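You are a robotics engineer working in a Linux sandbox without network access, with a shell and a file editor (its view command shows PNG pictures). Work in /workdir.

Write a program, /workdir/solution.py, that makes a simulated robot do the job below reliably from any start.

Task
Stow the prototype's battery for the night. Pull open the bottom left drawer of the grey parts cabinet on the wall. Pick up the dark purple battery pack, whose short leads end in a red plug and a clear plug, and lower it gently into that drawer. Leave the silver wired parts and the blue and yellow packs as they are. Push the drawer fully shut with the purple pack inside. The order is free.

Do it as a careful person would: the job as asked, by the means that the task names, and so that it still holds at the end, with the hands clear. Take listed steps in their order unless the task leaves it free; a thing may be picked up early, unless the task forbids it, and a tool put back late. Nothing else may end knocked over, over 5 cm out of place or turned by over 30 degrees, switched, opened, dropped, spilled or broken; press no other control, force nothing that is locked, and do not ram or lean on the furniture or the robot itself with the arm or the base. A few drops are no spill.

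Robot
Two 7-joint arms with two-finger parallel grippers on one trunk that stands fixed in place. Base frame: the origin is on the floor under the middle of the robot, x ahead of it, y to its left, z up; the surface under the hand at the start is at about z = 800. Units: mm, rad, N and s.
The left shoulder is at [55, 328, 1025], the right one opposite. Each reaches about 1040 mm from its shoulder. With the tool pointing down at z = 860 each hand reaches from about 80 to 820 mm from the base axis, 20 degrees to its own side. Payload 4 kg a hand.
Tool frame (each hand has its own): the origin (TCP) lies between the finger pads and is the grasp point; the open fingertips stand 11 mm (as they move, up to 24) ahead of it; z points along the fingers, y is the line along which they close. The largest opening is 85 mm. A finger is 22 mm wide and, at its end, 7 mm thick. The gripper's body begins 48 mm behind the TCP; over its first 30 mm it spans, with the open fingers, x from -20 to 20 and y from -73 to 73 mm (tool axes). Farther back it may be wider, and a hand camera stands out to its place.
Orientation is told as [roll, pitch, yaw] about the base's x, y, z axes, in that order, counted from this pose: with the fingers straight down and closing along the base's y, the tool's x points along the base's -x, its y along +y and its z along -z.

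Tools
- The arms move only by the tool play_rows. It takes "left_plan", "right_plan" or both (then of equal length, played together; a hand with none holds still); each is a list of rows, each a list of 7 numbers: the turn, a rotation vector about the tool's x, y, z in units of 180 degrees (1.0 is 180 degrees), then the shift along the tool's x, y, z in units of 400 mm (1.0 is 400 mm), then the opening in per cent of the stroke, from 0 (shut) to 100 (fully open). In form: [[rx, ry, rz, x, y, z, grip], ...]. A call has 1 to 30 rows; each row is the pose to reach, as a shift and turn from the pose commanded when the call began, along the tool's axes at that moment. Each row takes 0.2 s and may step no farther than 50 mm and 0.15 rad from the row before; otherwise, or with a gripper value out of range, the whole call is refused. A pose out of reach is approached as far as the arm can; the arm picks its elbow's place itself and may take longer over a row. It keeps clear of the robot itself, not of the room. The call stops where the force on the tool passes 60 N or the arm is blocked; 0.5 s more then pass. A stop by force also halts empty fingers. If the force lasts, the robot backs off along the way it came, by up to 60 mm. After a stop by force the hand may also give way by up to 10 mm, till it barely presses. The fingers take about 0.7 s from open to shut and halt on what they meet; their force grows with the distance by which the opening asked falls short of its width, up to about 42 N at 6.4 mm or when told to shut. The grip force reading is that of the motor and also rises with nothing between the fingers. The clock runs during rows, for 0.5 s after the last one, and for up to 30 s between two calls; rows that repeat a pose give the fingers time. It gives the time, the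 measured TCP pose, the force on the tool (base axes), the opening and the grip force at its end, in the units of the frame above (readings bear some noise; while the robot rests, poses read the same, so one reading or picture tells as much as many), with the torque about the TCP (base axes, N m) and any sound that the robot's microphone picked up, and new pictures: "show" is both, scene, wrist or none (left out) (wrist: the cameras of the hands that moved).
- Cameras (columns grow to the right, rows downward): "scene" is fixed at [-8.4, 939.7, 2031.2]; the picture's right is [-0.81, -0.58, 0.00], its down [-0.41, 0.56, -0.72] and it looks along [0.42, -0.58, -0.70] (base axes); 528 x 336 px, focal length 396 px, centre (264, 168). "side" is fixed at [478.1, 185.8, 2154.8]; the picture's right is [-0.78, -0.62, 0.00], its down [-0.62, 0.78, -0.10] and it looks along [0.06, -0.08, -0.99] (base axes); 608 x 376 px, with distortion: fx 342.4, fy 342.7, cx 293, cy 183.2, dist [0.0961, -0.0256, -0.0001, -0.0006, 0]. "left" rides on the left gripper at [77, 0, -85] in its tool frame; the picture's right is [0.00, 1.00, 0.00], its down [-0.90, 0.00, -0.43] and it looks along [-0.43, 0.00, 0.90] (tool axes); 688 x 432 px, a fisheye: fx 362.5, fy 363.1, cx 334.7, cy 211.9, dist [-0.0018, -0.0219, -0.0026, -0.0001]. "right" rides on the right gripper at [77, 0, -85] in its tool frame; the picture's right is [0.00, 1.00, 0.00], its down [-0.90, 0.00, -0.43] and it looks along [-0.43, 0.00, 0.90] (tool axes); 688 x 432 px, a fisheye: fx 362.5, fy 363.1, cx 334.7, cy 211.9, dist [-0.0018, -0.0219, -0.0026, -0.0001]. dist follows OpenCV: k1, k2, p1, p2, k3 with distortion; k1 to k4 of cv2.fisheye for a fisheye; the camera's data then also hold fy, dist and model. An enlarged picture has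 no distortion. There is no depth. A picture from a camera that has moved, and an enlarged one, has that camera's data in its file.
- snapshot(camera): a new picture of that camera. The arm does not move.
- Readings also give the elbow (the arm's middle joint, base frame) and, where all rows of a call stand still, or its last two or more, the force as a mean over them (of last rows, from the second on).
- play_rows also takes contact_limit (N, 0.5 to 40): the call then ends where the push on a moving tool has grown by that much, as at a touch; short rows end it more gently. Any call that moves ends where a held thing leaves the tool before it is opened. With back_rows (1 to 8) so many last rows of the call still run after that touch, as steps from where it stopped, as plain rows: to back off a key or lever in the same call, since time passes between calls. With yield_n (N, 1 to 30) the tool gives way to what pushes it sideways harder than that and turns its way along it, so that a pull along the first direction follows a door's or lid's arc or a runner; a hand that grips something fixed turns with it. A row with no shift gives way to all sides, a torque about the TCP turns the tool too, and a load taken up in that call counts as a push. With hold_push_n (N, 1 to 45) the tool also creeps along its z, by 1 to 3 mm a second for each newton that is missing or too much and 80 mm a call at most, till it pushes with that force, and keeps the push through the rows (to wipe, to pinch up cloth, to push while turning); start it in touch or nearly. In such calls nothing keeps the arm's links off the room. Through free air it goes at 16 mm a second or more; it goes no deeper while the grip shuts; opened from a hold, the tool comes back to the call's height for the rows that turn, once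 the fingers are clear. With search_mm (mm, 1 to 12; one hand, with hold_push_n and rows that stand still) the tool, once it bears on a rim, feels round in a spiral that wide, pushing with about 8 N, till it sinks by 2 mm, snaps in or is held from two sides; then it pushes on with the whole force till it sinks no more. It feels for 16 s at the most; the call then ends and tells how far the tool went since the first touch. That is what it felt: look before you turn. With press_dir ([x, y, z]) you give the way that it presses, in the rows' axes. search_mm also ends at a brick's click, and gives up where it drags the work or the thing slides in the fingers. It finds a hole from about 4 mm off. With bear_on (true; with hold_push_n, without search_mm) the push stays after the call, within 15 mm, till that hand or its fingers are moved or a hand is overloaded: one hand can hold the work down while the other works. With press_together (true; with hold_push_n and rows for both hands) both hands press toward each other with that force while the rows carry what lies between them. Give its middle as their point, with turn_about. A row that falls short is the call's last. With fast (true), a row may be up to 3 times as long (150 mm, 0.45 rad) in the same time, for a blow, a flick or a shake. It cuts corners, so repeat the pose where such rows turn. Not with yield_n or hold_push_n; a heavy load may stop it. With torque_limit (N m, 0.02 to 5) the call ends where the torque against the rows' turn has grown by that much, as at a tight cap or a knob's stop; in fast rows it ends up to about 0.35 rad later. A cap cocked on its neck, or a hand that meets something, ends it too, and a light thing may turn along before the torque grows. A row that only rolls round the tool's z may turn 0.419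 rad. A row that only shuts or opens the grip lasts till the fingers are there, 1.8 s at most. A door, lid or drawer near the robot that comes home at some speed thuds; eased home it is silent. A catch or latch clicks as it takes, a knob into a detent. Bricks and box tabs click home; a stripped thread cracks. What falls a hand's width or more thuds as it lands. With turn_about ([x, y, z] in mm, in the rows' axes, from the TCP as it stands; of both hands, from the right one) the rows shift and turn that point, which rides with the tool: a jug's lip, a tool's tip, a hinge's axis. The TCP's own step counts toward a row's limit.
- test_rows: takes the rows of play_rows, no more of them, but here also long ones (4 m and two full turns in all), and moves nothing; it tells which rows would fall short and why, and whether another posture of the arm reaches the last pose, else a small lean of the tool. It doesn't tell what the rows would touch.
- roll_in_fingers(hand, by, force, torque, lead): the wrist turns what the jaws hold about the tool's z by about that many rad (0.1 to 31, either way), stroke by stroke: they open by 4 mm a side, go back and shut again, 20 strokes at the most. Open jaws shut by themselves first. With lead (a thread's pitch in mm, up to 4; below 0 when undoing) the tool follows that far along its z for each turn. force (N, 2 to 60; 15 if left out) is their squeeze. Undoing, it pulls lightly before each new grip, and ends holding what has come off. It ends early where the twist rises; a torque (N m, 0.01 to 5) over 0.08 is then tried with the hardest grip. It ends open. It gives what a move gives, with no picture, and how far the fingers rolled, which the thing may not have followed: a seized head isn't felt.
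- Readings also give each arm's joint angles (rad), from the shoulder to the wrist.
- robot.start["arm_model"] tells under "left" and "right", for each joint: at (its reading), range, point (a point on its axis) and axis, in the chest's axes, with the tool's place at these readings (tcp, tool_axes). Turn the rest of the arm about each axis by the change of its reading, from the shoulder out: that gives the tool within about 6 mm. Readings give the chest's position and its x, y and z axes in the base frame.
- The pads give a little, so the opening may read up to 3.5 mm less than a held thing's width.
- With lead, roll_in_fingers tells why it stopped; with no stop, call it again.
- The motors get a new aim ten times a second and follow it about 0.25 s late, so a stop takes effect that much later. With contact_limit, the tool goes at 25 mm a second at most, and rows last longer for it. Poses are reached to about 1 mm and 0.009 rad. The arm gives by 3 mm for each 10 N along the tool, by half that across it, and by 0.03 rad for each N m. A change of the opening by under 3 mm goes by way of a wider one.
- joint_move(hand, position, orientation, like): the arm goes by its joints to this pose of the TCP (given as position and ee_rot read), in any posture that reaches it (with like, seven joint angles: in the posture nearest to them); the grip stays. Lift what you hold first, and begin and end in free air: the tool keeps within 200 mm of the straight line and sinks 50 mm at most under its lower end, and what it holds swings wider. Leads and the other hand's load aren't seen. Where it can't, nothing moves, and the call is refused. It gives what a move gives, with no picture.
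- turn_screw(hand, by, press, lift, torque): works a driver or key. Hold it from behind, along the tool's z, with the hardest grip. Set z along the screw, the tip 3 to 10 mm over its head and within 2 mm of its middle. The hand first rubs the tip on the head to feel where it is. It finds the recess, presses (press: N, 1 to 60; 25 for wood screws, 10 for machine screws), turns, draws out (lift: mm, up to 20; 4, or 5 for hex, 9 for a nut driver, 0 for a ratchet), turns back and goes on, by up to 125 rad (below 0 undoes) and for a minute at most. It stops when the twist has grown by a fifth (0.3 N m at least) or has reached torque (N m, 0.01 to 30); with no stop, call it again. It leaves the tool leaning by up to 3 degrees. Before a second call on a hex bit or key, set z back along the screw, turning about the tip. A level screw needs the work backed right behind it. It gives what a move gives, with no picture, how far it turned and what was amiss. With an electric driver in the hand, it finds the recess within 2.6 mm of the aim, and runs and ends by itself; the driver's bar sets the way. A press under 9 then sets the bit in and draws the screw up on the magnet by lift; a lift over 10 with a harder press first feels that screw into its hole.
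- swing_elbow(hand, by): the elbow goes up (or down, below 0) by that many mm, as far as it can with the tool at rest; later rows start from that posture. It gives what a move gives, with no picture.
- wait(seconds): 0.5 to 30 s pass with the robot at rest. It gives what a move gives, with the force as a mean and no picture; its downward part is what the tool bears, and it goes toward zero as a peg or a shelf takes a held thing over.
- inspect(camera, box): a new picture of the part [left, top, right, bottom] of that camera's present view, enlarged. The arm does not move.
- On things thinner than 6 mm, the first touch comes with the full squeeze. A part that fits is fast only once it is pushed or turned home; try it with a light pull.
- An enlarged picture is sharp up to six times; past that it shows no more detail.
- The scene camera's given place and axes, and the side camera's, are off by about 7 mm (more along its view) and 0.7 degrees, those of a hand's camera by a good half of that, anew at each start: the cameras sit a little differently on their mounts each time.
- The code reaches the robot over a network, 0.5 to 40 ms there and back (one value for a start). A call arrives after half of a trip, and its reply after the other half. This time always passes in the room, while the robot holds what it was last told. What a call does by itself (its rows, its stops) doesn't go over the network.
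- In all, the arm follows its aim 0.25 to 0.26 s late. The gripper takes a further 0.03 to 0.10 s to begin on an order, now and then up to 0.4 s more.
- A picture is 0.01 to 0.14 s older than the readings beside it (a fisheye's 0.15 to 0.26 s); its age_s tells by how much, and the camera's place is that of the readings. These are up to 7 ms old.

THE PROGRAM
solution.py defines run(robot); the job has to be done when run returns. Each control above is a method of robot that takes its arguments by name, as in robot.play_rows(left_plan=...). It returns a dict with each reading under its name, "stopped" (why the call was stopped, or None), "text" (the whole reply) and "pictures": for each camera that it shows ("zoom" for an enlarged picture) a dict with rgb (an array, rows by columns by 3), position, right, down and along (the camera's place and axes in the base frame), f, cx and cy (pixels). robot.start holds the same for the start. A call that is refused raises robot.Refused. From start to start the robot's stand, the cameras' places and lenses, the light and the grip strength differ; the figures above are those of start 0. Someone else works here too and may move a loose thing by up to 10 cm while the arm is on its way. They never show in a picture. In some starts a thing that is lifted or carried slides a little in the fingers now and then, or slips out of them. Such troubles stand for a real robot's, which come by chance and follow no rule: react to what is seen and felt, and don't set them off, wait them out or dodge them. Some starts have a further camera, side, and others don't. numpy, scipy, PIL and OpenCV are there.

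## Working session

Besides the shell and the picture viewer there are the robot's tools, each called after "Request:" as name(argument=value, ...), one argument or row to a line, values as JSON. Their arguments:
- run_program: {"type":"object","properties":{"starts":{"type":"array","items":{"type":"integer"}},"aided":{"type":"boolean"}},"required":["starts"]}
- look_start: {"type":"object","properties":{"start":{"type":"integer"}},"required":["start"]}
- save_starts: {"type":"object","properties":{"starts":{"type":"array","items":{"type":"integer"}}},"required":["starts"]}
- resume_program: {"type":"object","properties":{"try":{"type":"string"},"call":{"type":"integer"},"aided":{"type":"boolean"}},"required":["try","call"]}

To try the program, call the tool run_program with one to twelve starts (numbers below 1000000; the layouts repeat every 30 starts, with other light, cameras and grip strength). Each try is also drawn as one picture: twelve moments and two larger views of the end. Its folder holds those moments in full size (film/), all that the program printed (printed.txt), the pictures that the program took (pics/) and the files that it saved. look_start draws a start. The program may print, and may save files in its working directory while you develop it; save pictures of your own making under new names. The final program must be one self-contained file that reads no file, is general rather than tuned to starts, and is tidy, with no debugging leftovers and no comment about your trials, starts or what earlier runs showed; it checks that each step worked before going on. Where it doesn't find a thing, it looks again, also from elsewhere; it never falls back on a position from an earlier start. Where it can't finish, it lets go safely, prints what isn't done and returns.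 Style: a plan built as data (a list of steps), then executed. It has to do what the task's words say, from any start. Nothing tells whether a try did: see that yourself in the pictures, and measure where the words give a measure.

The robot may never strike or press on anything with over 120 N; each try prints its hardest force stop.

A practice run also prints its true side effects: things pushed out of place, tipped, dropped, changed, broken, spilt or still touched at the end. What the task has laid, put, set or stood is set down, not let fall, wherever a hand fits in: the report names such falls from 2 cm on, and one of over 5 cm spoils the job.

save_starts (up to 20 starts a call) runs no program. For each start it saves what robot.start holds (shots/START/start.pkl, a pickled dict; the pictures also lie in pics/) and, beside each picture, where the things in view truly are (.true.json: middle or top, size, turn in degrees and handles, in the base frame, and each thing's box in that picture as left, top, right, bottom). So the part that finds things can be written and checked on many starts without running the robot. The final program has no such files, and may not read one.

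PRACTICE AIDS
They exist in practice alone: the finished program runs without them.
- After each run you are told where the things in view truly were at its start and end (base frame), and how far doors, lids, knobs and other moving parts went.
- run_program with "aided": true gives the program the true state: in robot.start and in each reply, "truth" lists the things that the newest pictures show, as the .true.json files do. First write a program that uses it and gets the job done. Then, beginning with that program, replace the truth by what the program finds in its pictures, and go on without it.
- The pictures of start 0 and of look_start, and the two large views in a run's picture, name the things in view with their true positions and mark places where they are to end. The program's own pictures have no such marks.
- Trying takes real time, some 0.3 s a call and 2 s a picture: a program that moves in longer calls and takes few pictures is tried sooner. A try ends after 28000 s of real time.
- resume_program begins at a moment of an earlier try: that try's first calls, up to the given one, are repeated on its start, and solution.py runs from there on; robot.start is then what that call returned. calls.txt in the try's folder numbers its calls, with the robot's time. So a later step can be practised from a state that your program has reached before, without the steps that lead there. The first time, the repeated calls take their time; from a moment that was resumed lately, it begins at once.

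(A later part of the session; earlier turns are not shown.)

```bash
            PACK_LENGTH, pack.face.width, pack.face.height)]) @ pack.axes.T
        return self.is_over(pack.middle) and self.local(corners)[:, 2].max() < DRAWER_RIM - 12

    def fouls(self, pose):
        """Whether a hand at that pose would touch the cabinet or the wall."""
        inward, left, up = ((pose[0] + HAND_CORNERS @ pose[1].T - self.front) @ self.axes).T
        cabinet = (inward > -TAB_DEPTH - 10) & (up > DRAWER_FLOOR - 25) & (left < 70)
        return bool(np.any(cabinet | (inward > DRAWER_INSIDE[0] - 50)))


@dataclass(frozen=True, eq=False)
class Grip:
    """A way to hold the pack: the tool's pose in the pack's axes and the fingers' openings."""
    name: str
    pos: np.ndarray
    rot: np.ndarray
    width: float
    opening: float

    @classmethod
    def with_tips(cls, name, tips, rot, width, opening):
        return cls(name, tips - tip_lead(width) * rot[:, 2], rot, width, opening)

    def pose(self, middle, axes):
        return middle + axes @ self.pos, axes @ self.rot

    def approach(self, pack):
        """The poses above the pack, just short of it and round it."""
        pos, rot = self.pose(pack.middle, pack.axes)
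        near = pos - 20 * rot[:, 2] + 22 * UP, rot
        return [raised(near, 75), near, (pos, rot)]


def loop_side(face):
    """The side on which a flat pack has its cable loop; its leads leave on the other side."""
    return Y if face is BACK else -Y


def end_grip(face):
    """By the ends, from the loop's side, leaning so that the hand can roll the pack upright."""
    tips = loop_side(face) + (face.height / 2 - 6) * UP
    return Grip.with_tips("ends", tips, leaning(-loop_side(face), 48), PACK_LENGTH, STROKE)


def top_grip(face, toward):
    """By the sides from above, which needs the least room."""
    tips = (face.height / 2 - 10) * UP
    return Grip.with_tips("top", tips, leaning(toward, 12), face.width, face.width + 26)


def stowing_grip(face):
    """By the sides from behind, high up, so that the pack hangs well below the gripper."""
    rot = leaning(X, 59)
    lowest_corner = -8 * X + (face.height / 2 - min(12, face.height - 7)) * UP
    tips = lowest_corner + FINGER_HALF_WIDTH * rot[:, 0]
    return Grip.with_tips("stowing", tips, rot, face.width, face.width + 29)


# ---------------------------------------------------------------------------- the job

class Job:
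    """What is known so far, and the steps of the plan."""

    WALL_VIEWPOINTS = ([430, -60, 1100], [380, -280, 1200], [380, 100, 1250])
    BENCH_VIEWPOINTS = (([430, 300, 1200], [430, 580, 1200], [620, 580, 1200], [600, 300, 1200]),
                        ([620, 60, 1250], [430, 40, 1250]),
                        ([430, 820, 1200], [600, 720, 1150], [720, 450, 1150]))
    HEADINGS = (-125, 130, -105, -145, 110, 150, -90, 90, -60, 60, 0)

    def __init__(self, robot):
        self.left, self.right = Hand(robot, "left"), Hand(robot, "right")
        self.drawer: Optional[Drawer] = None
        self.shut_pose = None           # the right hand's pose on the shut drawer's tab
        self.bench: Optional[BenchMap] = None
        self.pack: Optional[Pack] = None
        self.pack_seen_twice = False    # in the same place, by two looks in a row
        self.expected: Optional[Pack] = None
        self.grip: Optional[Grip] = None
        self.refused_grips = []
        self.tries_at_standing = 0

    # ---- what holds at present

    def holds_tab(self):
        return self.shut_pose is not None and self.right.asked_width == 0 and 1 < self.right.width < 6

    def holds_pack(self):
        return self.grip is not None and abs(self.left.width - self.grip.width) < 4

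    def drawer_is_open(self):
        return self.holds_tab() and self.drawer.out > DRAWER_TRAVEL - 4

    def pack_is_stowed(self):
        return self.pack is not None and self.grip is None and self.drawer.holds(self.pack)

    def pack_is_ready(self):
        """Whether the pack can be taken to the drawer from where it stands."""
        pack = self.pack
        return self.pack_is_stowed() or (
            (pack.face.height == PACK_WIDTH or self.tries_at_standing >= 3) and pack.tilt < 15
            and abs(pack.bottom_z - BENCH_Z) < 8 and self.bench.room_at(pack.middle) > 50
            and self.feasible(stowing_grip(pack.face).approach(pack)))

    def feasible(self, poses):
        return not any(map(self.drawer.fouls, poses)) and self.left.can_reach(poses)

    # ---- the cameras

    def check_cameras(self, attempt):
        for hand in (self.left, self.right):
            if attempt:
                hand.reach(hand.pos + [-40, 0, -30], turn(UP, 25) @ hand.rot)
            hand.camera_error = np.zeros(3)
            hand.camera_error, contrast = camera_offset(hand, hand.look())
            if contrast < 0.3:
                raise StepFailed(f"the {hand.name} camera does not show its fingertips clearly")

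    # ---- the drawer

    def find_drawer(self, attempt):
        hand, rot = self.right, leaning(X, 65, camera_above=False)
        poses = [hand.camera_pose(self.WALL_VIEWPOINTS[attempt % 3] + side * Y, rot) for side in (-70, 30)]
        hand.go(poses)
        views = [hand.look()]
        hand.reach(*poses[1])
        views.append(hand.look())
        labels = find_labels(views)
        if len(labels) < 6:
            raise StepFailed("no cabinet is in view")
        labels = np.array([fit_label(views, label, np.eye(3), [14, 6, 6])[0] for label in labels])
        axes = turn(UP, -np.degrees(np.arctan(stats.theilslopes(labels[:, 0], labels[:, 1])[0])))
        bottom_row = labels[labels[:, 2] < labels[:, 2].min() + 30]
        label = bottom_row[bottom_row[:, 1].argmax()]
        gaps = np.abs(labels[:, None] - labels)[..., 1:].reshape(-1, 2)
        pitch = [np.median(gap[(gap > 40) & (gap < 130)]) for gap in gaps.T]

        for _ in range(3):
            views = self.look_at_label(label, axes)
            label, contrast = fit_label(views, label, axes, [15, 12, 12])
            if contrast < 0.28:
                raise StepFailed("the drawer's label does not show from close by")
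            further = [fit_label(views, label + step, axes, [3, 5, 5])
                       for step in (pitch[0] * axes[:, 1], -pitch[1] * UP)]
            further, further_contrast = max(further, key=lambda fit: fit[1])
            if further_contrast < 0.6 * contrast:
                self.drawer = Drawer(label + fit_tab_height(views, label, axes) * UP, axes)
                return
            label = further
        raise StepFailed("the cabinet's bottom left corner is not in view")

    def look_at_label(self, label, axes):
        """Two close pictures of a drawer's front, taken by the right hand."""
        hand, rot = self.right, axes @ tool_axes(heading(-10), -Y)
        poses = [hand.camera_pose(label + axes @ [-210, left, TAB_ABOVE_LABEL], rot) for left in (-100, 0)]
        pinch = self.tab_pose(Drawer(label + TAB_ABOVE_LABEL * UP, axes))
        if np.linalg.norm(hand.pos - poses[0][0]) > 150:
            hand.go([(poses[0][0] - 100 * axes[:, 0], rot), *poses, pinch,
                     (pinch[0] - DRAWER_TRAVEL * axes[:, 0], pinch[1])])
        views = []
        for pose in poses:
            hand.reach(*pose)
            views.append(hand.zoom(label + 30 * axes[:, 1], 130))
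        return views

    @staticmethod
    def tab_pose(drawer):
        """The pose that pinches the tab from the right, which leaves the left hand room."""
        rot = drawer.axes @ tool_axes(heading(45), -Y)
        return drawer.at(-FINGER_HALF_WIDTH * np.sqrt(0.5), -6) - tip_lead(0) * rot[:, 2], rot

    def pinch_tab(self):
        """Feels for the shut drawer's front with the fingertips and closes them on its tab."""
        hand, drawer = self.right, self.drawer
        pos, rot = self.tab_pose(drawer)
        hand.asked_width = 25
        hand.go([(pos - 110 * drawer.inward, rot), (pos, rot)])
        hand.reach(pos - 28 * drawer.inward, rot, within=1.5)
        touched = hand.move(pos + 10 * drawer.inward, rot, step=3, contact_limit=3)
        depth = (hand.pos - pos) @ drawer.inward
        if not touched or abs(depth) > 7:
            raise StepFailed("the drawer's front was not felt where it was seen")
        drawer.front = drawer.front + depth * drawer.inward
        hand.reach(hand.pos - 2.5 * drawer.inward, rot, within=1.5)
        hand.set_fingers(0)
        self.shut_pose = hand.pos, hand.rot
        if not self.holds_tab():
            raise StepFailed("the fingers missed the drawer's tab")

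    def slide_drawer(self, out, step, limit):
        """Slides the held drawer along its runner until it is that far out or meets a stop."""
        hand, drawer = self.right, self.drawer
        stopped = hand.move(hand.pos - (out - drawer.out) * drawer.inward, step=step,
                            contact_limit=limit, yield_n=3)
        drawer.out = (self.shut_pose[0] - hand.pos) @ drawer.inward
        return stopped

    def open_drawer(self, _):
        hand, drawer = self.right, self.drawer
        if not self.holds_tab():
            self.pinch_tab()
        self.slide_drawer(DRAWER_TRAVEL - 15, step=8, limit=12)
        stopped = self.slide_drawer(DRAWER_TRAVEL + 8, step=3, limit=5)
        if not (stopped and self.drawer_is_open()):
            raise StepFailed(f"the drawer came out by {drawer.out:.0f} mm and did not meet its stop")
        inward = level(self.shut_pose[0] - hand.pos)
        drawer.axes = np.column_stack([inward, np.cross(UP, inward), UP])

    def shut_drawer(self, _):
        if not self.holds_tab():
            self.pinch_tab()
        self.slide_drawer(12, step=8, limit=6)
        stopped = self.slide_drawer(-6, step=2, limit=6)
        if not stopped or self.drawer.out > 1.5:
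            raise StepFailed(f"the drawer is still {self.drawer.out:.1f} mm open")
        self.drawer.out = 0.0
        self.release_tab()

    def release_tab(self):
        hand = self.right
        if hand.asked_width < STROKE:
            hand.set_fingers(25)
            hand.move(hand.pos - 40 * self.drawer.inward, step=10)
            hand.asked_width = STROKE
            hand.move(hand.pos - 60 * self.drawer.inward)

    def check_shut(self, _):
        """Compares the drawer's front with that of the one above it."""
        drawer = self.drawer
        label = drawer.at(0, 0, -TAB_ABOVE_LABEL)
        views = self.look_at_label(label, drawer.axes)
        label, contrast = fit_label(views, label, drawer.axes, [15, 6, 6])
        if contrast < 0.28 or drawer.local(label)[0] < -5:
            raise StepFailed("the drawer does not look shut")

    # ---- finding the pack

    def look_closely(self, guess, toward=None):
        """Measures the pack from three places above a guess; None if it is not there."""
        hand = self.left
        toward = level(guess - hand.kinematics.shoulder) if toward is None else level(toward)
        for back, swing in grid([0, 70, 140], [0, 35, -35, 70, -70, 110, -110, 180]):
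            rot = leaning(turn(UP, swing) @ toward, 25)
            above = guess + 235 * UP - back * self.drawer.inward
            poses = [hand.camera_pose(above + side * rot[:, 1] + 25 * level(rot[:, 0]), rot)
                     for side in (-65, 0, 65)]
            if self.feasible(poses):
                break
        else:
            return None
        hand.asked_width = STROKE
        hand.go(poses)
        return fit_pack(self.pictures_from(poses, guess), guess)

    def pictures_from(self, poses, point):
        views = []
        for pose in poses:
            if np.linalg.norm(pose[0] - self.left.pos) > 5:
                self.left.reach(*pose)
            views.append(self.left.zoom(point, 115))
        return views

    def measure(self, guess, toward=None):
        """Looks closely, and once more from right above if the pack is off to one side."""
        pack = self.look_closely(guess, toward)
        if pack is not None and np.linalg.norm(pack.middle - guess) > 45:
            pack = self.look_closely(pack.middle, toward)
        return pack

    def look_into_drawer(self):
        hand, drawer = self.left, self.drawer
        rot, middle = leaning(drawer.inward, 41), drawer.at(80, 0, -10)
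        poses = [hand.camera_pose(drawer.at(15, left, 215), rot) for left in (-35, 10, 55)]
        hand.asked_width = STROKE
        if np.linalg.norm(hand.pos - poses[0][0]) > 150:
            hand.go([(drawer.at(-220, 180, 110), rot), *poses])
        pack = fit_pack(self.pictures_from(poses, middle), middle)
        hand.reach(drawer.at(-220, 180, 110), rot)
        return pack

    def search_bench(self):
        hand, rot, views, tried = self.left, leaning(X, 25), [], []
        hand.asked_width = STROKE
        for viewpoints in self.BENCH_VIEWPOINTS:
            hand.rise(FREE_AIR_Z)
            for viewpoint in viewpoints:
                hand.go([hand.camera_pose(np.array(viewpoint, float), rot)])
                views.append(hand.look())
            self.bench = self.bench or BenchMap(views)
            for spot in purple_spots(views):
                if all(np.linalg.norm(spot - other) > 50 for other in tried):
                    tried.append(spot)
                    pack = self.measure(spot)
                    if pack is not None:
                        return pack
        return None

    def find_pack(self, _):
        """Looks where the pack should be, then in the drawer, then all over the bench."""
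        last, expected, pack = self.pack, self.expected, None
        if expected is not None and not self.under_open_drawer(expected.middle):
            pack = self.measure(expected.middle, expected.nose if expected.face is SPINE else None)
        if pack is None and self.drawer_is_open():
            pack = self.look_into_drawer()
            if pack is None:
                self.shut_drawer(0)
                self.send_home(self.right)
        pack = pack or self.search_bench()
        self.pack = self.expected = pack
        if pack is None:
            raise StepFailed("the purple pack is nowhere in view")
        self.pack_seen_twice = last is not None and np.linalg.norm(pack.middle - last.middle) < 4
        if not self.pack_seen_twice:
            self.refused_grips = []

    def under_open_drawer(self, place):
        inward, left, _ = self.drawer.local(place)
        return self.holds_tab() and inward > -280 and left < 220

    # ---- handling the pack

    def take(self, grip, then):
        """Grips the pack after a last look at it and lifts it. `then` are the poses to follow."""
        hand, pack = self.left, self.pack
        above, near, _ = grip.approach(pack)
        hand.asked_width = grip.opening
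        hand.go([above, near, *then])
        hand.reach(*near)
        view = hand.zoom(pack.top, 60)
        top, axes, match = refine_face([view], pack.face, pack.top, pack.axes, [0, 1, 5])
        if match > GOOD_MATCH and np.linalg.norm(top - pack.top) < 8 and angle_between(axes, pack.axes) < 8:
            pack = Pack(pack.middle + top - pack.top, axes, pack.face)
        elif not self.pack_seen_twice:
            raise StepFailed("the pack is no longer where it was seen")

        self.refused_grips.append(grip.name)
        pos, rot = grip.pose(pack.middle, pack.axes)
        if hand.move(pos, rot, step=5, contact_limit=4) and np.linalg.norm(hand.pos - pos) > 3.5:
            raise StepFailed("the fingers met something on their way round the pack")
        self.grip = Grip(grip.name, pack.axes.T @ (hand.pos - pack.middle), pack.axes.T @ hand.rot,
                         grip.width, grip.opening)
        hand.set_fingers(0)
        if not self.holds_pack():
            raise StepFailed(f"the fingers closed to {hand.width:.0f} mm, not on the pack")
        self.refused_grips.pop()
        self.pack = pack
        self.carry(raised((hand.pos, hand.rot), max(45, BENCH_Z + 60 - pack.bottom_z)), step=10)

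    def held_pack(self):
        axes = self.left.rot @ self.grip.rot.T
        return Pack(self.left.pos - axes @ self.grip.pos, axes, self.pack.face)

    def carry(self, *poses, step=25.0):
        """Carries the pack to the first pose; the others are to follow."""
        if len(poses) > 1:
            self.left.go(poses, step)
        else:
            self.left.reach(*poses[0], step)
        if not self.holds_pack():
            raise StepFailed("the pack slipped out of the fingers")

    def set_down(self, deepest):
        """Lowers the pack until it touches, lets go and leaves upward."""
        hand = self.left
        if not hand.move(deepest, step=2, contact_limit=2.5) or not self.holds_pack():
            raise StepFailed("the pack did not come to rest on anything")
        self.let_go(self.grip.opening)

    def let_go(self, opening):
        hand = self.left
        hand.set_fingers(opening)
        self.grip = None
        hand.move(hand.pos - 20 * hand.rot[:, 2] + 25 * UP, step=12)

    def plan_transfer(self):
        """A grip, and the pack as that grip can set it down on the way to being ready."""
        pack = self.pack
        flat = pack.face.height == PACK_THICKNESS
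        grips = [top_grip(pack.face, X), top_grip(pack.face, -X)]
        grips = [end_grip(pack.face), *grips] if flat else [*grips, end_grip(pack.face)]
        spots = self.bench.clear_spots(np.array([*self.left.home[0][:2], BENCH_Z]))
        for grip in sorted(grips, key=lambda grip: self.refused_grips.count(grip.name)):
            if not self.feasible(grip.approach(pack)):
                continue
            rolls = flat and grip.name == "ends"
            roll = turn(X, 90 * loop_side(pack.face)[1]) if rolls else np.eye(3)
            face = SPINE if rolls else pack.face
            next_grip = end_grip(face) if flat and not rolls else stowing_grip(face)
            for spot in spots:
                middle = spot + face.height / 2 * UP
                for yaw in self.HEADINGS:
                    target = Pack(middle, turn(UP, yaw), face)
                    down = grip.pose(middle, target.axes @ roll)
                    if (all(self.feasible(next_grip.approach(Pack(middle, turn(UP, yaw + off), face)))
                            for off in (-12, 12))
                            and self.feasible([*grip.approach(pack)[::-1], raised(down, 50), down])):
                        return grip, target, roll
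        raise StepFailed("the left hand has no way to move the pack to a clear patch")

    def stand_pack(self, _):
        grip, target, roll = self.plan_transfer()
        down = grip.pose(target.middle, target.axes @ roll)
        self.take(grip, then=[raised(down, 50), down])
        down = self.grip.pose(target.middle, target.axes @ roll)
        self.carry(raised(down, 50), down)
        self.carry(raised(down, 12))
        self.expected = target
        self.tries_at_standing += 1
        self.set_down(down[0] - 12 * UP)
        self.left.rise(BENCH_Z + 130)

    def check_ready(self, attempt):
        self.find_pack(attempt)
        if not (self.pack_is_ready() and self.drawer_is_open()):
            raise StepFailed("the pack does not stand ready to be taken to the open drawer")

    def stowing_pose(self, inward, up, left=0.0):
        """The left hand's pose for the pack's middle that far from where it is to be let go."""
        drawer, rot = self.drawer, leaning(self.drawer.inward, 41)
        grip = self.grip or stowing_grip(self.pack.face)
        middle = drawer.at(DRAWER_WALL + CLEAR_PLUG_REACH + 3 + inward, left,
                           DRAWER_FLOOR + self.pack.face.height / 2 + 9 + up)
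        return middle + rot @ grip.rot.T @ grip.pos, rot

    def way_to_drawer(self):
        return [self.stowing_pose(-310, 95, 180), self.stowing_pose(-62, 90), self.stowing_pose(0, 0)]

    def pick_up_pack(self, _):
        self.take(stowing_grip(self.pack.face), then=self.way_to_drawer())

    def check_hold(self):
        """Follows the pack if it has slid in the fingers."""
        hand, held = self.left, self.held_pack()
        if held.face is not SPINE:
            return
        seen, contrast = fit_held_pack(hand.zoom(held.top, 45), held)
        slide, pitch = np.linalg.norm(seen.middle - held.middle), angle_between(seen.axes, held.axes)
        if contrast > 0.2 and (slide > 2.5 or pitch > 6):
            self.grip = replace(self.grip, pos=seen.axes.T @ (hand.pos - seen.middle),
                                rot=seen.axes.T @ hand.rot)

    def lower_pack(self, _):
        hand = self.left
        self.carry(*self.way_to_drawer())
        self.carry(self.way_to_drawer()[1])
        self.check_hold()
        for inward, up in ((-45, 42), (-20, 30), (0, 24)):
            pose = self.stowing_pose(inward, up)
            for _ in range(3):
                if not hand.move(*pose, step=4, contact_limit=3) or not self.holds_pack():
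                    break
            if np.linalg.norm(hand.pos - pose[0]) > 6 or not self.holds_pack():
                raise StepFailed("the pack met something on its way into the drawer")
        hand.move(*self.stowing_pose(0, -6), step=3, contact_limit=2.5)
        if hand.pos[2] > self.stowing_pose(0, 9)[0][2] or not self.holds_pack():
            raise StepFailed("the pack did not get down to the drawer's floor")
        self.expected = self.held_pack()
        hand.set_fingers(self.grip.width + 6)
        self.grip = self.pack = None
        hand.move(hand.pos + 45 * UP - 15 * self.drawer.inward, step=10)

    def check_stowed(self, _):
        self.pack = self.look_into_drawer()
        if not self.pack_is_stowed():
            raise StepFailed("the pack does not lie on the drawer's floor")

    # ---- ending

    def send_home(self, hand):
        hand.asked_width = STROKE
        hand.go([hand.home])

    def withdraw(self, _):
        self.send_home(self.left)
        self.send_home(self.right)

    def free_left_hand(self):
        """Leaves the left hand empty and in free air, with what it held set down."""
        hand = self.left
        near_cabinet = self.drawer is not None and self.under_open_drawer(hand.pos)
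        if self.grip is not None and not self.holds_pack():
            lost = self.held_pack()
            self.expected = Pack(np.array([*lost.middle[:2], min(lost.middle[2], BENCH_Z + 30)]),
                                 lost.axes, lost.face)
            self.grip = None
            hand.set_fingers(hand.width + 12)
        if near_cabinet and hand.pos[2] > self.drawer.at(0, 0, DRAWER_FLOOR)[2]:
            back = self.drawer.at(-220, 180, 110)
            hand.move(np.array([*(hand.pos - 30 * self.drawer.inward)[:2], back[2]]), step=10)
            hand.move(back)
        if self.grip is not None:
            pack = self.expected = self.pack
            down = self.grip.pose(pack.middle, pack.axes)
            if np.linalg.norm(hand.pos[:2] - down[0][:2]) > 10:
                self.carry(raised(down, 50), down)
            self.set_down(down[0] - 12 * UP)
        if hand.pos[2] < BENCH_Z + 125:
            hand.move(hand.pos + 30 * UP, step=12)
            hand.rise(max(hand.pos[2] + 50, BENCH_Z + 130))


# ---------------------------------------------------------------------------- the plan

@dataclass(frozen=True)
class Step:
    goal: str
    action: Callable                        # takes the job and how often the step has failed
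    tries: int
    back_to: Optional[Callable] = None      # the action to go on with after a failure
    skip_if: Optional[Callable] = None


PLAN = [
    Step("check the hand cameras", Job.check_cameras, 3),
    Step("find the bottom left drawer", Job.find_drawer, 4),
    Step("find the purple pack", Job.find_pack, 3),
    Step("stand the pack on a clear patch", Job.stand_pack, 7, Job.find_pack, Job.pack_is_ready),
    Step("pull the drawer open", Job.open_drawer, 3, None, Job.drawer_is_open),
    Step("see how the pack stands", Job.check_ready, 6, Job.stand_pack, Job.pack_is_stowed),
    Step("pick the pack up", Job.pick_up_pack, 6, Job.find_pack, Job.pack_is_stowed),
    Step("lower the pack into the drawer", Job.lower_pack, 5, Job.find_pack, Job.pack_is_stowed),
    Step("see that the pack lies inside", Job.check_stowed, 3, Job.find_pack, Job.pack_is_stowed),
    Step("push the drawer shut", Job.shut_drawer, 3),
    Step("see that the drawer is shut", Job.check_shut, 2, Job.shut_drawer),
    Step("take both hands clear", Job.withdraw, 2),
]


def attempt(robot, goal, action, *arguments):
    """Does an action and tells whether it worked; if it did not, prints why."""
    try:
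        action(*arguments)
        return True
    except (StepFailed, robot.Refused) as problem:
        print(f"Could not {goal}: {problem}.")
        return False


def run(robot):
    job, failures, index = Job(robot), [0] * len(PLAN), 0
    while index < len(PLAN):
        step = PLAN[index]
        if (step.skip_if and step.skip_if(job)) or attempt(robot, step.goal, step.action, job, failures[index]):
            index += 1
            continue
        failures[index] += 1
        free = any(attempt(robot, "free the left hand", job.free_left_hand) for _ in range(3))
        if not free or failures[index] >= step.tries:
            attempt(robot, "let go of the drawer", job.release_tab)
            print("Not done: " + "; ".join(step.goal for step in PLAN[index:]) + ".")
            return
        index = [other.action for other in PLAN].index(step.back_to or step.action)
    print("The purple pack is in the bottom left drawer, and the drawer is shut.")
E
python - <<'E'
s=open('/workdir/src/a_base.py').read()
s=s.replace("from dataclasses import dataclass\n","from dataclasses import dataclass, replace\n").replace("from scipy import ndimage, optimize","from scipy import ndimage, optimize, stats")
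s=s.replace("TOOL_DOWN = np.diag([-1.0, 1.0, -1.0])\n","""TOOL_DOWN = np.diag([-1.0, 1.0, -1.0])
HAND_CORNERS = np.array([[x, side * y, z] for side in (1, -1) for x, y, z in (
    (11, 50, 24), (-11, 50, 24), (20, 73, -48), (-20, 73, -48), (88, 25, -84), (98, 25, -105),
    (-54, 25, -83), (45, 45, -300), (-45, 45, -300))], float)
""")
open('/workdir/src/a_base.py','w').write(s)
E
cat > dev/over.py <<'E'


# ======== development overlay
import pickle,time
LOG=[];NAMES=('purple battery pack','red battery plug','clear balance plug','bottom left parts cabinet drawer')
class Spy:
    def __init__(s,r): s.r=r;s.start=r.start;s.Refused=r.Refused;s.fresh={};s.n=0;s.step='';s.t=0
    def __getattr__(s,k):
        f=getattr(s.r,k)
        def g(**kw):
            try: o=f(**kw)
            except s.Refused as e: say(f'   [{s.n}] refused {k}: {e}');raise
            s.n+=1;s.t=o.get('time',s.t)
            if o.get('truth'): s.fresh={t['name']:t for t in o['truth'] if t['name'] in NAMES}
            if o.get('stopped') and 'as was asked' not in o['stopped']: say(f'   [{s.n}] stopped: '+o['stopped'][:80])
            if k=='test_rows':
                if 'every row' not in o['text']: say(f'   [{s.n}] test_rows: '+o['text'][:200])
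            elif k not in('inspect','snapshot'):
                if k=='joint_move': say(f"   [{s.n}] joint_move {kw['hand']} {np.round(kw['position'])} {np.array(o[kw['hand']+'_joint angles'])}")
                for h in('left','right'):
                    if h+'_plan' in kw: say(f"      [{s.n}] {h[0]} {np.array(o[h+'_position'])} w{o[h+'_gripper_width']} F{np.array(o[h+'_ft_force'])} q{np.array(o[h+'_joint angles'])} el{o[h+'_elbow'][2]} {'STOP' if o['stopped'] else ''}")
                for l in o['text'].split('\n'):
                    if not l.startswith(('left_','right_','time','chest','left joints','right joints','stopped')): say(f'   [{s.n}] '+l[:200])
            return o
        return g
TRACE=open('trace.txt','w')
def say(t): TRACE.write(t+'\n');TRACE.flush()
def tp():
    return ' '.join(f"{n[:3]}{np.array(t.get('centre')).astype(int)} {t.get('yaw')} {t.get('tilt')}" if n[0]!='b' else f"D{t.get('now')}" for n,t in SPY.fresh.items())
def ps(p): return 'None' if p is None else f"{p.face.name}{p.middle} {np.degrees(np.arctan2(p.nose[1],p.nose[0])):.1f} t{p.tilt:.0f}"
def wrap_view(name):
    f=getattr(Hand,name)
    def g(h,*a):
        v=f(h,*a);d=dict(v.__dict__);d['rgb']=cv2.imencode('.png',v.rgb.astype('u1'))[1].tobytes()
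        LOG.append(dict(tag=SPY.step,n=SPY.n,hand=h.name,pos=h.pos,rot=h.rot,width=h.width,view=d,truth=dict(SPY.fresh),args=a));return v
    setattr(Hand,name,g)
wrap_view('look');wrap_view('zoom')
_fp,_fh,_rf,_att,_run,_print=fit_pack,fit_held_pack,refine_face,attempt,run,print
def fit_pack(v,g):
    p=_fp(v,g);say(f' fit_pack {g} -> {ps(p)} m{p and face_match(v,p.face,p.top,p.axes) or 0:.2f} | {tp()}');return p
def fit_held_pack(v,h):
    p,c=_fh(v,h);say(f' held {ps(h)} -> {ps(p)} c{c:.2f} | {tp()} {SPY.fresh.get(NAMES[0],{}).get("foot_top_z")}');return p,c
def refine_face(v,f,t,a,free):
    o=_rf(v,f,t,a,free)
    if len(free)<6: say(f' last look {ps(Pack(o[0]-o[1][:,2]*f.height/2,o[1],f))} m{o[2]:.2f} | {tp()}')
    return o
def print(*a): say(' '.join(map(str,a)));_print(*a)
def attempt(robot,goal,action,*a):
    SPY.step=action.__name__;say(f'== [{SPY.n}] {SPY.t}s {goal}');r=_att(robot,goal,action,*a)
    if a and action.__name__ in('find_drawer','open_drawer') and a[0].drawer: d=a[0].drawer;say(f' drawer {d.front} {np.degrees(d.inward[1]):.2f} {d.out:.1f}')
    return r
def run(robot):
    global SPY
    np.set_printoptions(precision=1,suppress=True);SPY=Spy(robot)
    try: _run(SPY)
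    finally: pickle.dump(LOG,open('log.pkl','wb'))
E
cat src/*.py dev/over.py > solution.py; python -c "import solution" && rm -f trace.txt; python dev/ev1.py p | head -8
```

```text
       cradle front [-2.56 -2.71 -0.71] -0.2 tilt 0.0 0 m 0.64 3.4
       cradle front [ 2.33 -1.29 -0.57] -0.1 tilt 0.0 0 m 0.64 3.2
       edge spine [-0.29 -1.49 -0.52] -0.3 tilt 0.0 90 m 0.27 3.1
       cradle front [-0.62  2.09 -0.69] 0.6 tilt 0.0 0 m 0.68 3.5
       edge spine [ 1.68  0.05 -0.39] -0.6 tilt 0.0 90 m 0.31 3.5
       cradle front [-0.78  2.45 -0.75] 0.7 tilt 0.0 0 m 0.64 3.3
       cradle front [ 1.95 -1.84  0.29] 0.6 tilt 0.0 0 m 0.64 3.3
       edge spine [-0.47 -0.47 -1.04] -0.6 tilt 0.0 90 m 0.26 4.1
```

```bash
cd /workdir && ls && wc -l src/*.py dev/*.py && cat src/a_base.py
```

```text
dev
pics
runs
shots
solution.py
src
start0
view
   387 src/a_base.py
   278 src/b_sight.py
   583 src/c_job.py
    16 dev/cam.py
    98 dev/collect.py
   388 dev/collect2_full.py
    29 dev/env.py
    16 dev/ev1.py
    24 dev/kin.py
    40 dev/lib.py
    13 dev/m.py
     1 dev/model.py
    12 dev/mont.py
    56 dev/over.py
    11 dev/resume_head.py
    31 dev/spy.py
    29 dev/t1.py
    21 dev/t2.py
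    39 dev/t3.py
  2072 total
"""Stow the purple battery pack in the bottom left drawer of the parts cabinet.

The right hand pinches the drawer's tab, pulls the drawer out, steadies it and pushes it home.
The left hand moves the pack. Only the pack's ends are free on the prototype, and the gripper is
too wide to reach the drawer's floor with a flat pack, so the pack is first stood on its narrow
side on a clear patch of the bench and gripped anew. With its plugs it is longer than the
drawer's opening, so it goes in nose first.

Lengths are in mm and angles in degrees unless said otherwise; places are in the base frame.
"""
from dataclasses import dataclass, replace
from functools import cached_property
from typing import Callable, Optional

import cv2
import numpy as np
from scipy import ndimage, optimize, stats
from scipy.spatial.transform import Rotation

X, Y, UP = np.eye(3)
BENCH_Z = 800.0
FREE_AIR_Z = BENCH_Z + 230      # joint moves sag, so they begin and end at least this high

# The pack.
PACK_LENGTH, PACK_WIDTH, PACK_THICKNESS = 63.0, 28.0, 16.0
CLEAR_PLUG_REACH = 83.0         # from the pack's middle to the tip of the clear plug
GOOD_MATCH = 0.12               # the least face_match that counts as seeing the pack

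# A drawer, measured from the middle of its front at the height of its tab.
DRAWER_TRAVEL = 125.0
DRAWER_WALL = 3.0
DRAWER_INSIDE = (145.0, 83.0)
DRAWER_FLOOR, DRAWER_RIM = -32.0, 26.0
LABEL_SIZE = (64.0, 18.0)
TAB_DEPTH, TAB_ABOVE_LABEL = 16.0, 18.0

# The hand.
STROKE = 85.0
FINGER_HALF_WIDTH = 11.0
TOOL_DOWN = np.diag([-1.0, 1.0, -1.0])
HAND_CORNERS = np.array([[x, side * y, z] for side in (1, -1) for x, y, z in (
    (11, 50, 24), (-11, 50, 24), (20, 73, -48), (-20, 73, -48), (88, 25, -84), (98, 25, -105),
    (-54, 25, -83), (45, 45, -300), (-45, 45, -300))], float)


class StepFailed(Exception):
    """A step of the plan did not do what it should."""


# ---------------------------------------------------------------------------- geometry

def unit(v):
    return np.asarray(v, float) / np.linalg.norm(v)


def level(v):
    """The horizontal direction of a vector."""
    return unit([v[0], v[1], 0.0])


def turn(axis, degrees):
    return Rotation.from_rotvec(unit(axis) * np.radians(degrees)).as_matrix()


def heading(degrees):
    return turn(UP, degrees) @ X


def tool_axes(fingers, camera_side):
    """Tool axes whose z runs along `fingers`, with the camera towards `camera_side`."""
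    z = unit(fingers)
    y = unit(np.cross(z, camera_side))
    return np.column_stack([np.cross(y, z), y, z])


def leaning(toward, lean, camera_above=True):
    """Tool axes with the fingers turned from straight down by `lean` to a level direction."""
    fingers = toward * np.sin(np.radians(lean)) - UP * np.cos(np.radians(lean))
    return tool_axes(fingers, toward if camera_above else -toward)


def angle_between(a, b):
    """The angle between two sets of axes."""
    return np.degrees(Rotation.from_matrix(a.T @ b).magnitude())


def raised(pose, by):
    return pose[0] + by * UP, pose[1]


def in_stages(poses, most=35.0):
    """The poses, with others put between them so that no turn exceeds `most`."""
    stages = [poses[0]]
    for (p0, r0), (p1, r1) in zip(poses, poses[1:]):
        spin, count = Rotation.from_matrix(r0.T @ r1).as_rotvec(), int(angle_between(r0, r1) / most) + 1
        stages += [(p0 + (p1 - p0) * k / count, r0 @ Rotation.from_rotvec(spin * k / count).as_matrix())
                   for k in range(1, count + 1)]
    return stages


def tip_lead(width):
    """How far the fingertips stand ahead of the TCP; they swing forward as they shut."""
    return np.interp(width, [0, 28, 45, 63, 85], [24, 24, 22, 18, 11])


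def grid(*ranges):
    """All combinations of the given values, one to a row."""
    return np.stack(np.meshgrid(*ranges, indexing="ij"), -1).reshape(-1, len(ranges))


def ramp(values, zero, one):
    """Scales values to run from 0 to 1 between two limits."""
    return np.clip((values - zero) / (one - zero), 0, 1)


def climb(score, start, spans, points=7, rounds=4):
    """Maximises score(rows of parameters) on ever finer grids. Returns the row and its score."""
    best, offsets = np.array(start, float), grid(*[np.linspace(-s, s, points) for s in spans])
    for _ in range(rounds):
        scores = score(best + offsets)
        best, offsets = best + offsets[scores.argmax()], offsets * 2.4 / (points - 1)
    return best, scores.max()


# ---------------------------------------------------------------------------- pictures

class View:
    """A picture with its camera; `shift` corrects the camera's given place."""

    def __init__(self, picture, shift):
        self.rgb = np.asarray(picture["rgb"], np.float32)
        self.position = np.asarray(picture["position"], float) + shift
        self.axes = np.column_stack([picture[k] for k in ("right", "down", "along")])
        self.focal = np.array([picture["f"], picture.get("fy", picture["f"])])
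        self.centre = np.array([picture["cx"], picture["cy"]])
        self.fisheye = picture["dist"] if picture.get("model") == "fisheye" else None

    def project(self, points):
        local = (np.asarray(points) - self.position) @ self.axes
        if self.fisheye is None:
            scale = 1 / np.maximum(local[..., 2], 1e-3)
        else:
            radius = np.hypot(local[..., 0], local[..., 1]) + 1e-9
            angle = np.arctan2(radius, local[..., 2])
            scale = angle * np.polyval([*self.fisheye[::-1], 1], angle ** 2) / radius
        return self.centre + self.focal * local[..., :2] * scale[..., None]

    def sample(self, image, points, outside=0.0):
        """The values of a map made from this picture, at a 2-D array of places."""
        pixels = self.project(points).astype(np.float32)
        return cv2.remap(image, pixels[..., 0], pixels[..., 1], cv2.INTER_LINEAR,
                         borderValue=(outside,) * 4)

    @cached_property
    def shade(self):
        """Brightness on a log scale, on which contrasts do not depend on the light."""
        return np.log(cv2.GaussianBlur(self.rgb.mean(2), (0, 0), 0.7) + 15)

    @cached_property
    def balanced(self):
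        """The picture with its colour cast taken out; white surfaces read about 1."""
        pixels = self.rgb[::4, ::4].reshape(-1, 3)
        pixels = pixels[pixels.max(1) < 250]
        white = np.median(pixels[pixels.sum(1) >= np.median(pixels.sum(1))], 0)
        return cv2.GaussianBlur(self.rgb, (0, 0), 1.0) / white

    @cached_property
    def colours(self):
        """How dark purple, how pale and how red each pixel is, from 0 to 1."""
        red, green, blue = np.log(self.balanced + 0.03).transpose(2, 0, 1)
        light = self.balanced.mean(2)
        purple = ramp(np.minimum(2.2 * (red - green), 2 * (blue - red)), 0.1, 0.35)
        return np.dstack([purple * ramp(light, 0.55, 0.35), ramp(light, 0.2, 0.45),
                          ramp(red - np.maximum(green, blue), 0.5, 0.9)])


# ---------------------------------------------------------------------------- arms

class Kinematics:
    """One arm's joints, used to choose postures that keep well inside their ranges."""

    def __init__(self, start, name):
        model = start["arm_model"][name]
        chest, origin = np.array(start["chest axes"]).T, np.array(start["chest position"])
        self.zero = np.array(model["at"])
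        self.low, self.high = np.array(model["range"]).T
        self.points = np.array(model["point"]) @ chest.T + origin
        self.axes = np.array([unit(chest @ axis) for axis in model["axis"]])
        self.tcp = chest @ model["tcp"] + origin
        self.tool = Rotation.from_matrix(chest @ np.array(model["tool_axes"]).T).as_matrix()
        self.shoulder = self.points[1]

    def forward(self, q):
        """For rows of joint angles: the TCPs, tool axes, joint places and joint axes."""
        rot, shift = np.tile(np.eye(3), (len(q), 1, 1)), np.zeros((len(q), 3))
        points, axes = [], []
        for point, axis, angle in zip(self.points, self.axes, (q - self.zero).T):
            points.append(rot @ point + shift)
            axes.append(rot @ axis)
            rot = rot @ Rotation.from_rotvec(np.outer(angle, axis)).as_matrix()
            shift = points[-1] - rot @ point
        return rot @ self.tcp + shift, rot @ self.tool, np.stack(points, 1), np.stack(axes, 1)

    def inverse(self, pos, rot, q, rounds=50):
        """Moves rows of joint angles to a pose; also tells which of them got there."""
        margin = np.array([0.2, 0.2, 0.2, 0.1, 0.2, 0.1, 0.2])
        for _ in range(rounds):
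            tcp, tool, points, axes = self.forward(q)
            error = np.hstack([(pos - tcp) / 300,
                               Rotation.from_matrix(rot @ tool.transpose(0, 2, 1)).as_rotvec()])
            jac = np.concatenate([np.cross(axes, tcp[:, None] - points) / 300, axes], 2)
            gram = jac.transpose(0, 2, 1) @ jac + 0.003 * np.eye(6)
            step = (jac @ np.linalg.solve(gram, error[..., None]))[..., 0]
            step /= np.maximum(1, np.abs(step).max(1, keepdims=True) / 0.4)
            q = np.clip(q + step, self.low + margin, self.high - margin)
        return q, np.linalg.norm(error, axis=1) < 0.004

    def posture(self, now, poses):
        """The handiest joint angles at the first pose from which the others follow, or None."""
        pos, rot = poses[0]
        out = level(pos - 300 * rot[:, 2] - self.shoulder)
        facing = np.arctan2(out[1], out[0]) * self.axes[0, 2]
        seeds = [[facing + 0.7 * swing * self.axes[0, 2] * -self.axes[2, 2], 0.8, swing, 1.4, *wrist]
                 for swing in (-0.9, 0, 0.9) for wrist in grid([-1.2, 1.2], [-1, 1], [-2, 0, 2])]
        first, good = self.inverse(pos, rot, np.array([now] + seeds))
        first = q = first[good]
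        strain = np.zeros(len(q))
        for pos, rot in in_stages(poses):
            if len(q) == 0:
                return None
            q, good = self.inverse(pos, rot, q, rounds=20)
            elbow_sag = np.maximum(0, self.shoulder[2] + 230 - self.forward(q)[2][:, 3, 2])
            near_limit = np.maximum(0, np.abs(q[:, ::2]) - 2.3).sum(1)
            strain = np.maximum(strain, elbow_sag / 25 + 4 * near_limit)
            first, q, strain = first[good], q[good], strain[good]
        if len(q) == 0:
            return None
        cost = strain + np.linalg.norm(first - now, axis=1) + np.abs(first[:, [0, 2]]).sum(1) / 2
        return first[np.argmin(cost + np.array([self.detour(now, f) for f in first]) / 50)]

    def detour(self, q0, q1):
        """How far the TCP strays from the straight line as the joints go from q0 to q1."""
        share = np.linspace(0, 1, 9)[:, None]
        tcp = self.forward(q0 + share * (q1 - q0))[0]
        return np.linalg.norm(tcp - (tcp[0] + share * (tcp[-1] - tcp[0])), axis=1).max()


class Hand:
    """One arm with its gripper and camera."""

    def __init__(self, robot, name):
        self.robot, self.name = robot, name
        self.kinematics = Kinematics(robot.start, name)
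        self.asked_width = STROKE
        self.posture_chosen = False
        self._read(robot.start)
        self.home = self.pos, self.rot
        self.lens = robot.start["pictures"][name]
        given = View(self.lens, 0)
        self.camera_place = self.rot.T @ (given.position - self.pos)
        self.camera_axes = self.rot.T @ given.axes
        self.camera_error = np.zeros(3)

    def _read(self, reply):
        self.pos = np.array(reply[self.name + "_position"], float)
        self.rot = Rotation.from_euler("xyz", reply[self.name + "_ee_rot"]).as_matrix() @ TOOL_DOWN
        self.joints = np.array(reply[self.name + "_joint angles"], float)
        self.width = reply[self.name + "_gripper_width"]
        self.force = np.array(reply[self.name + "_ft_force"], float)

    def _row(self, pos, rot):
        spin = Rotation.from_matrix(self.rot.T @ rot).as_rotvec()
        return np.concatenate([spin / np.pi, self.rot.T @ (pos - self.pos) / 400])

    def _plan(self, rows):
        grip = 100 * self.asked_width / STROKE
        return {self.name + "_plan": [[float(v) for v in (*row, grip)] for row in rows]}

    def _play(self, rows, **options):
        reply = self.robot.play_rows(**self._plan(rows), **options)
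        self._read(reply)
        return reply["stopped"]

    def move(self, pos, rot=None, step=35.0, **options):
        """Goes in a straight line, `step` a row. Returns why it was stopped, if it was."""
        rot = self.rot if rot is None else rot
        while True:
            whole = self._row(pos, rot)
            count = int(max(np.linalg.norm(pos - self.pos) / step,
                            angle_between(rot, self.rot) / 6.5)) + 1
            rows = [whole * k / count for k in range(1, min(count, 28) + 1)]
            before = self.pos, self.rot
            stopped = self._play(rows + rows[-1:] * 2, **options)
            if stopped or count <= 28:
                return stopped
            if np.linalg.norm(before[0] - self.pos) + angle_between(before[1], self.rot) < 5:
                return "at the end of its reach"

    def reach(self, pos, rot=None, step=35.0, within=5.0, **options):
        """A straight move that has to arrive."""
        rot = self.rot if rot is None else rot
        for _ in range(3):
            stopped = self.move(pos, rot, step, **options)
            if stopped:
                raise StepFailed(f"the {self.name} hand was {stopped.split(';')[0]}")
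            miss, twist = np.linalg.norm(pos - self.pos), angle_between(rot, self.rot)
            if miss < within and twist < within:
                return
        if miss > within + 3 or twist > within + 2:
            raise StepFailed(f"the {self.name} hand cannot reach {np.round(pos)}")

    def can_reach(self, poses):
        return self.kinematics.posture(self.joints, poses) is not None

    def can_follow(self, poses):
        """Whether straight moves lead through the poses from the arm's present posture."""
        rows = [self._row(*pose) for pose in in_stages([(self.pos, self.rot), *poses], 60)[1:]]
        return "every row is in reach" in self.robot.test_rows(**self._plan(rows))["text"]

    def go(self, poses, step=35.0):
        """Goes through free air to the first pose, in a posture that suits the others too."""
        if not (self.posture_chosen and self.can_follow(poses)):
            self._change_posture(poses)
        self.reach(*poses[0], step)

    def _change_posture(self, poses):
        pos, rot = poses[0]
        if pos[2] < FREE_AIR_Z:
            pos = np.array([pos[0], pos[1], FREE_AIR_Z])
            rot = tool_axes(rot[:, 2] - UP, rot[:, 0])
        posture = self.kinematics.posture(self.joints, [(pos, rot), *poses])
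        if posture is None:
            raise StepFailed(f"the {self.name} hand has no posture for {np.round(poses[0][0])}")
        self.rise(FREE_AIR_Z)
        self._joint_move(pos, rot, posture, splits=2)
        self.posture_chosen = True

    def _joint_move(self, pos, rot, posture, splits):
        """A joint move; one that strays far from the straight line or is refused goes in halves."""
        if splits == 0 or self.kinematics.detour(self.joints, posture) < 120:
            orientation = Rotation.from_matrix(rot @ TOOL_DOWN.T).as_euler("xyz")
            try:
                reply = self.robot.joint_move(hand=self.name, position=pos.tolist(),
                                              orientation=orientation.tolist(), like=posture.tolist())
            except self.robot.Refused:
                if splits == 0:
                    raise
            else:
                self._read(reply)
                if reply["stopped"]:
                    raise StepFailed(f"the {self.name} hand was {reply['stopped'].split(';')[0]}")
                return
        halfway = (self.joints + posture)[None] / 2
        middle = (self.pos + pos) / 2, self.kinematics.forward(halfway)[1][0]
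        self._joint_move(*middle, self.kinematics.inverse(*middle, halfway)[0][0], splits - 1)
        self._joint_move(pos, rot, posture, splits - 1)

    def rise(self, height):
        """Goes straight up to a height, if it is lower, and turns more upright as it does."""
        if self.pos[2] < height - 5:
            upright = tool_axes(self.rot[:, 2] - UP * (height - self.pos[2]) / 200, self.rot[:, 0])
            self.move(np.array([*self.pos[:2], height]), upright)

    def set_fingers(self, width):
        self.asked_width = float(np.clip(width, 0, STROKE))
        self._play([np.zeros(6)] * 4)

    def camera_pose(self, place, rot):
        """The tool pose that puts the camera at a place."""
        return place - rot @ (self.camera_place + self.camera_error), rot

    def look(self):
        picture = self.robot.snapshot(camera=self.name)["pictures"][self.name]
        return View(picture, self.rot @ self.camera_error)

    def zoom(self, point, radius):
        """An enlarged picture of a ball around a point."""
        wide = View({**self.lens, "position": self.pos + self.rot @ self.camera_place,
                     **dict(zip(("right", "down", "along"), (self.rot @ self.camera_axes).T))},
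                    self.rot @ self.camera_error)
        size = np.array(wide.rgb.shape[1::-1])
        half = min(wide.focal[0] * np.arctan2(radius, np.linalg.norm(point - wide.position)),
                   size.min() / 2 - 1)
        middle = np.clip(wide.project(point), half, size - half)
        box = [int(v) for v in (*(middle - half), *(middle + half))]
        picture = self.robot.inspect(camera=self.name, box=box)["pictures"]["zoom"]
        return View(picture, self.rot @ self.camera_error)
```

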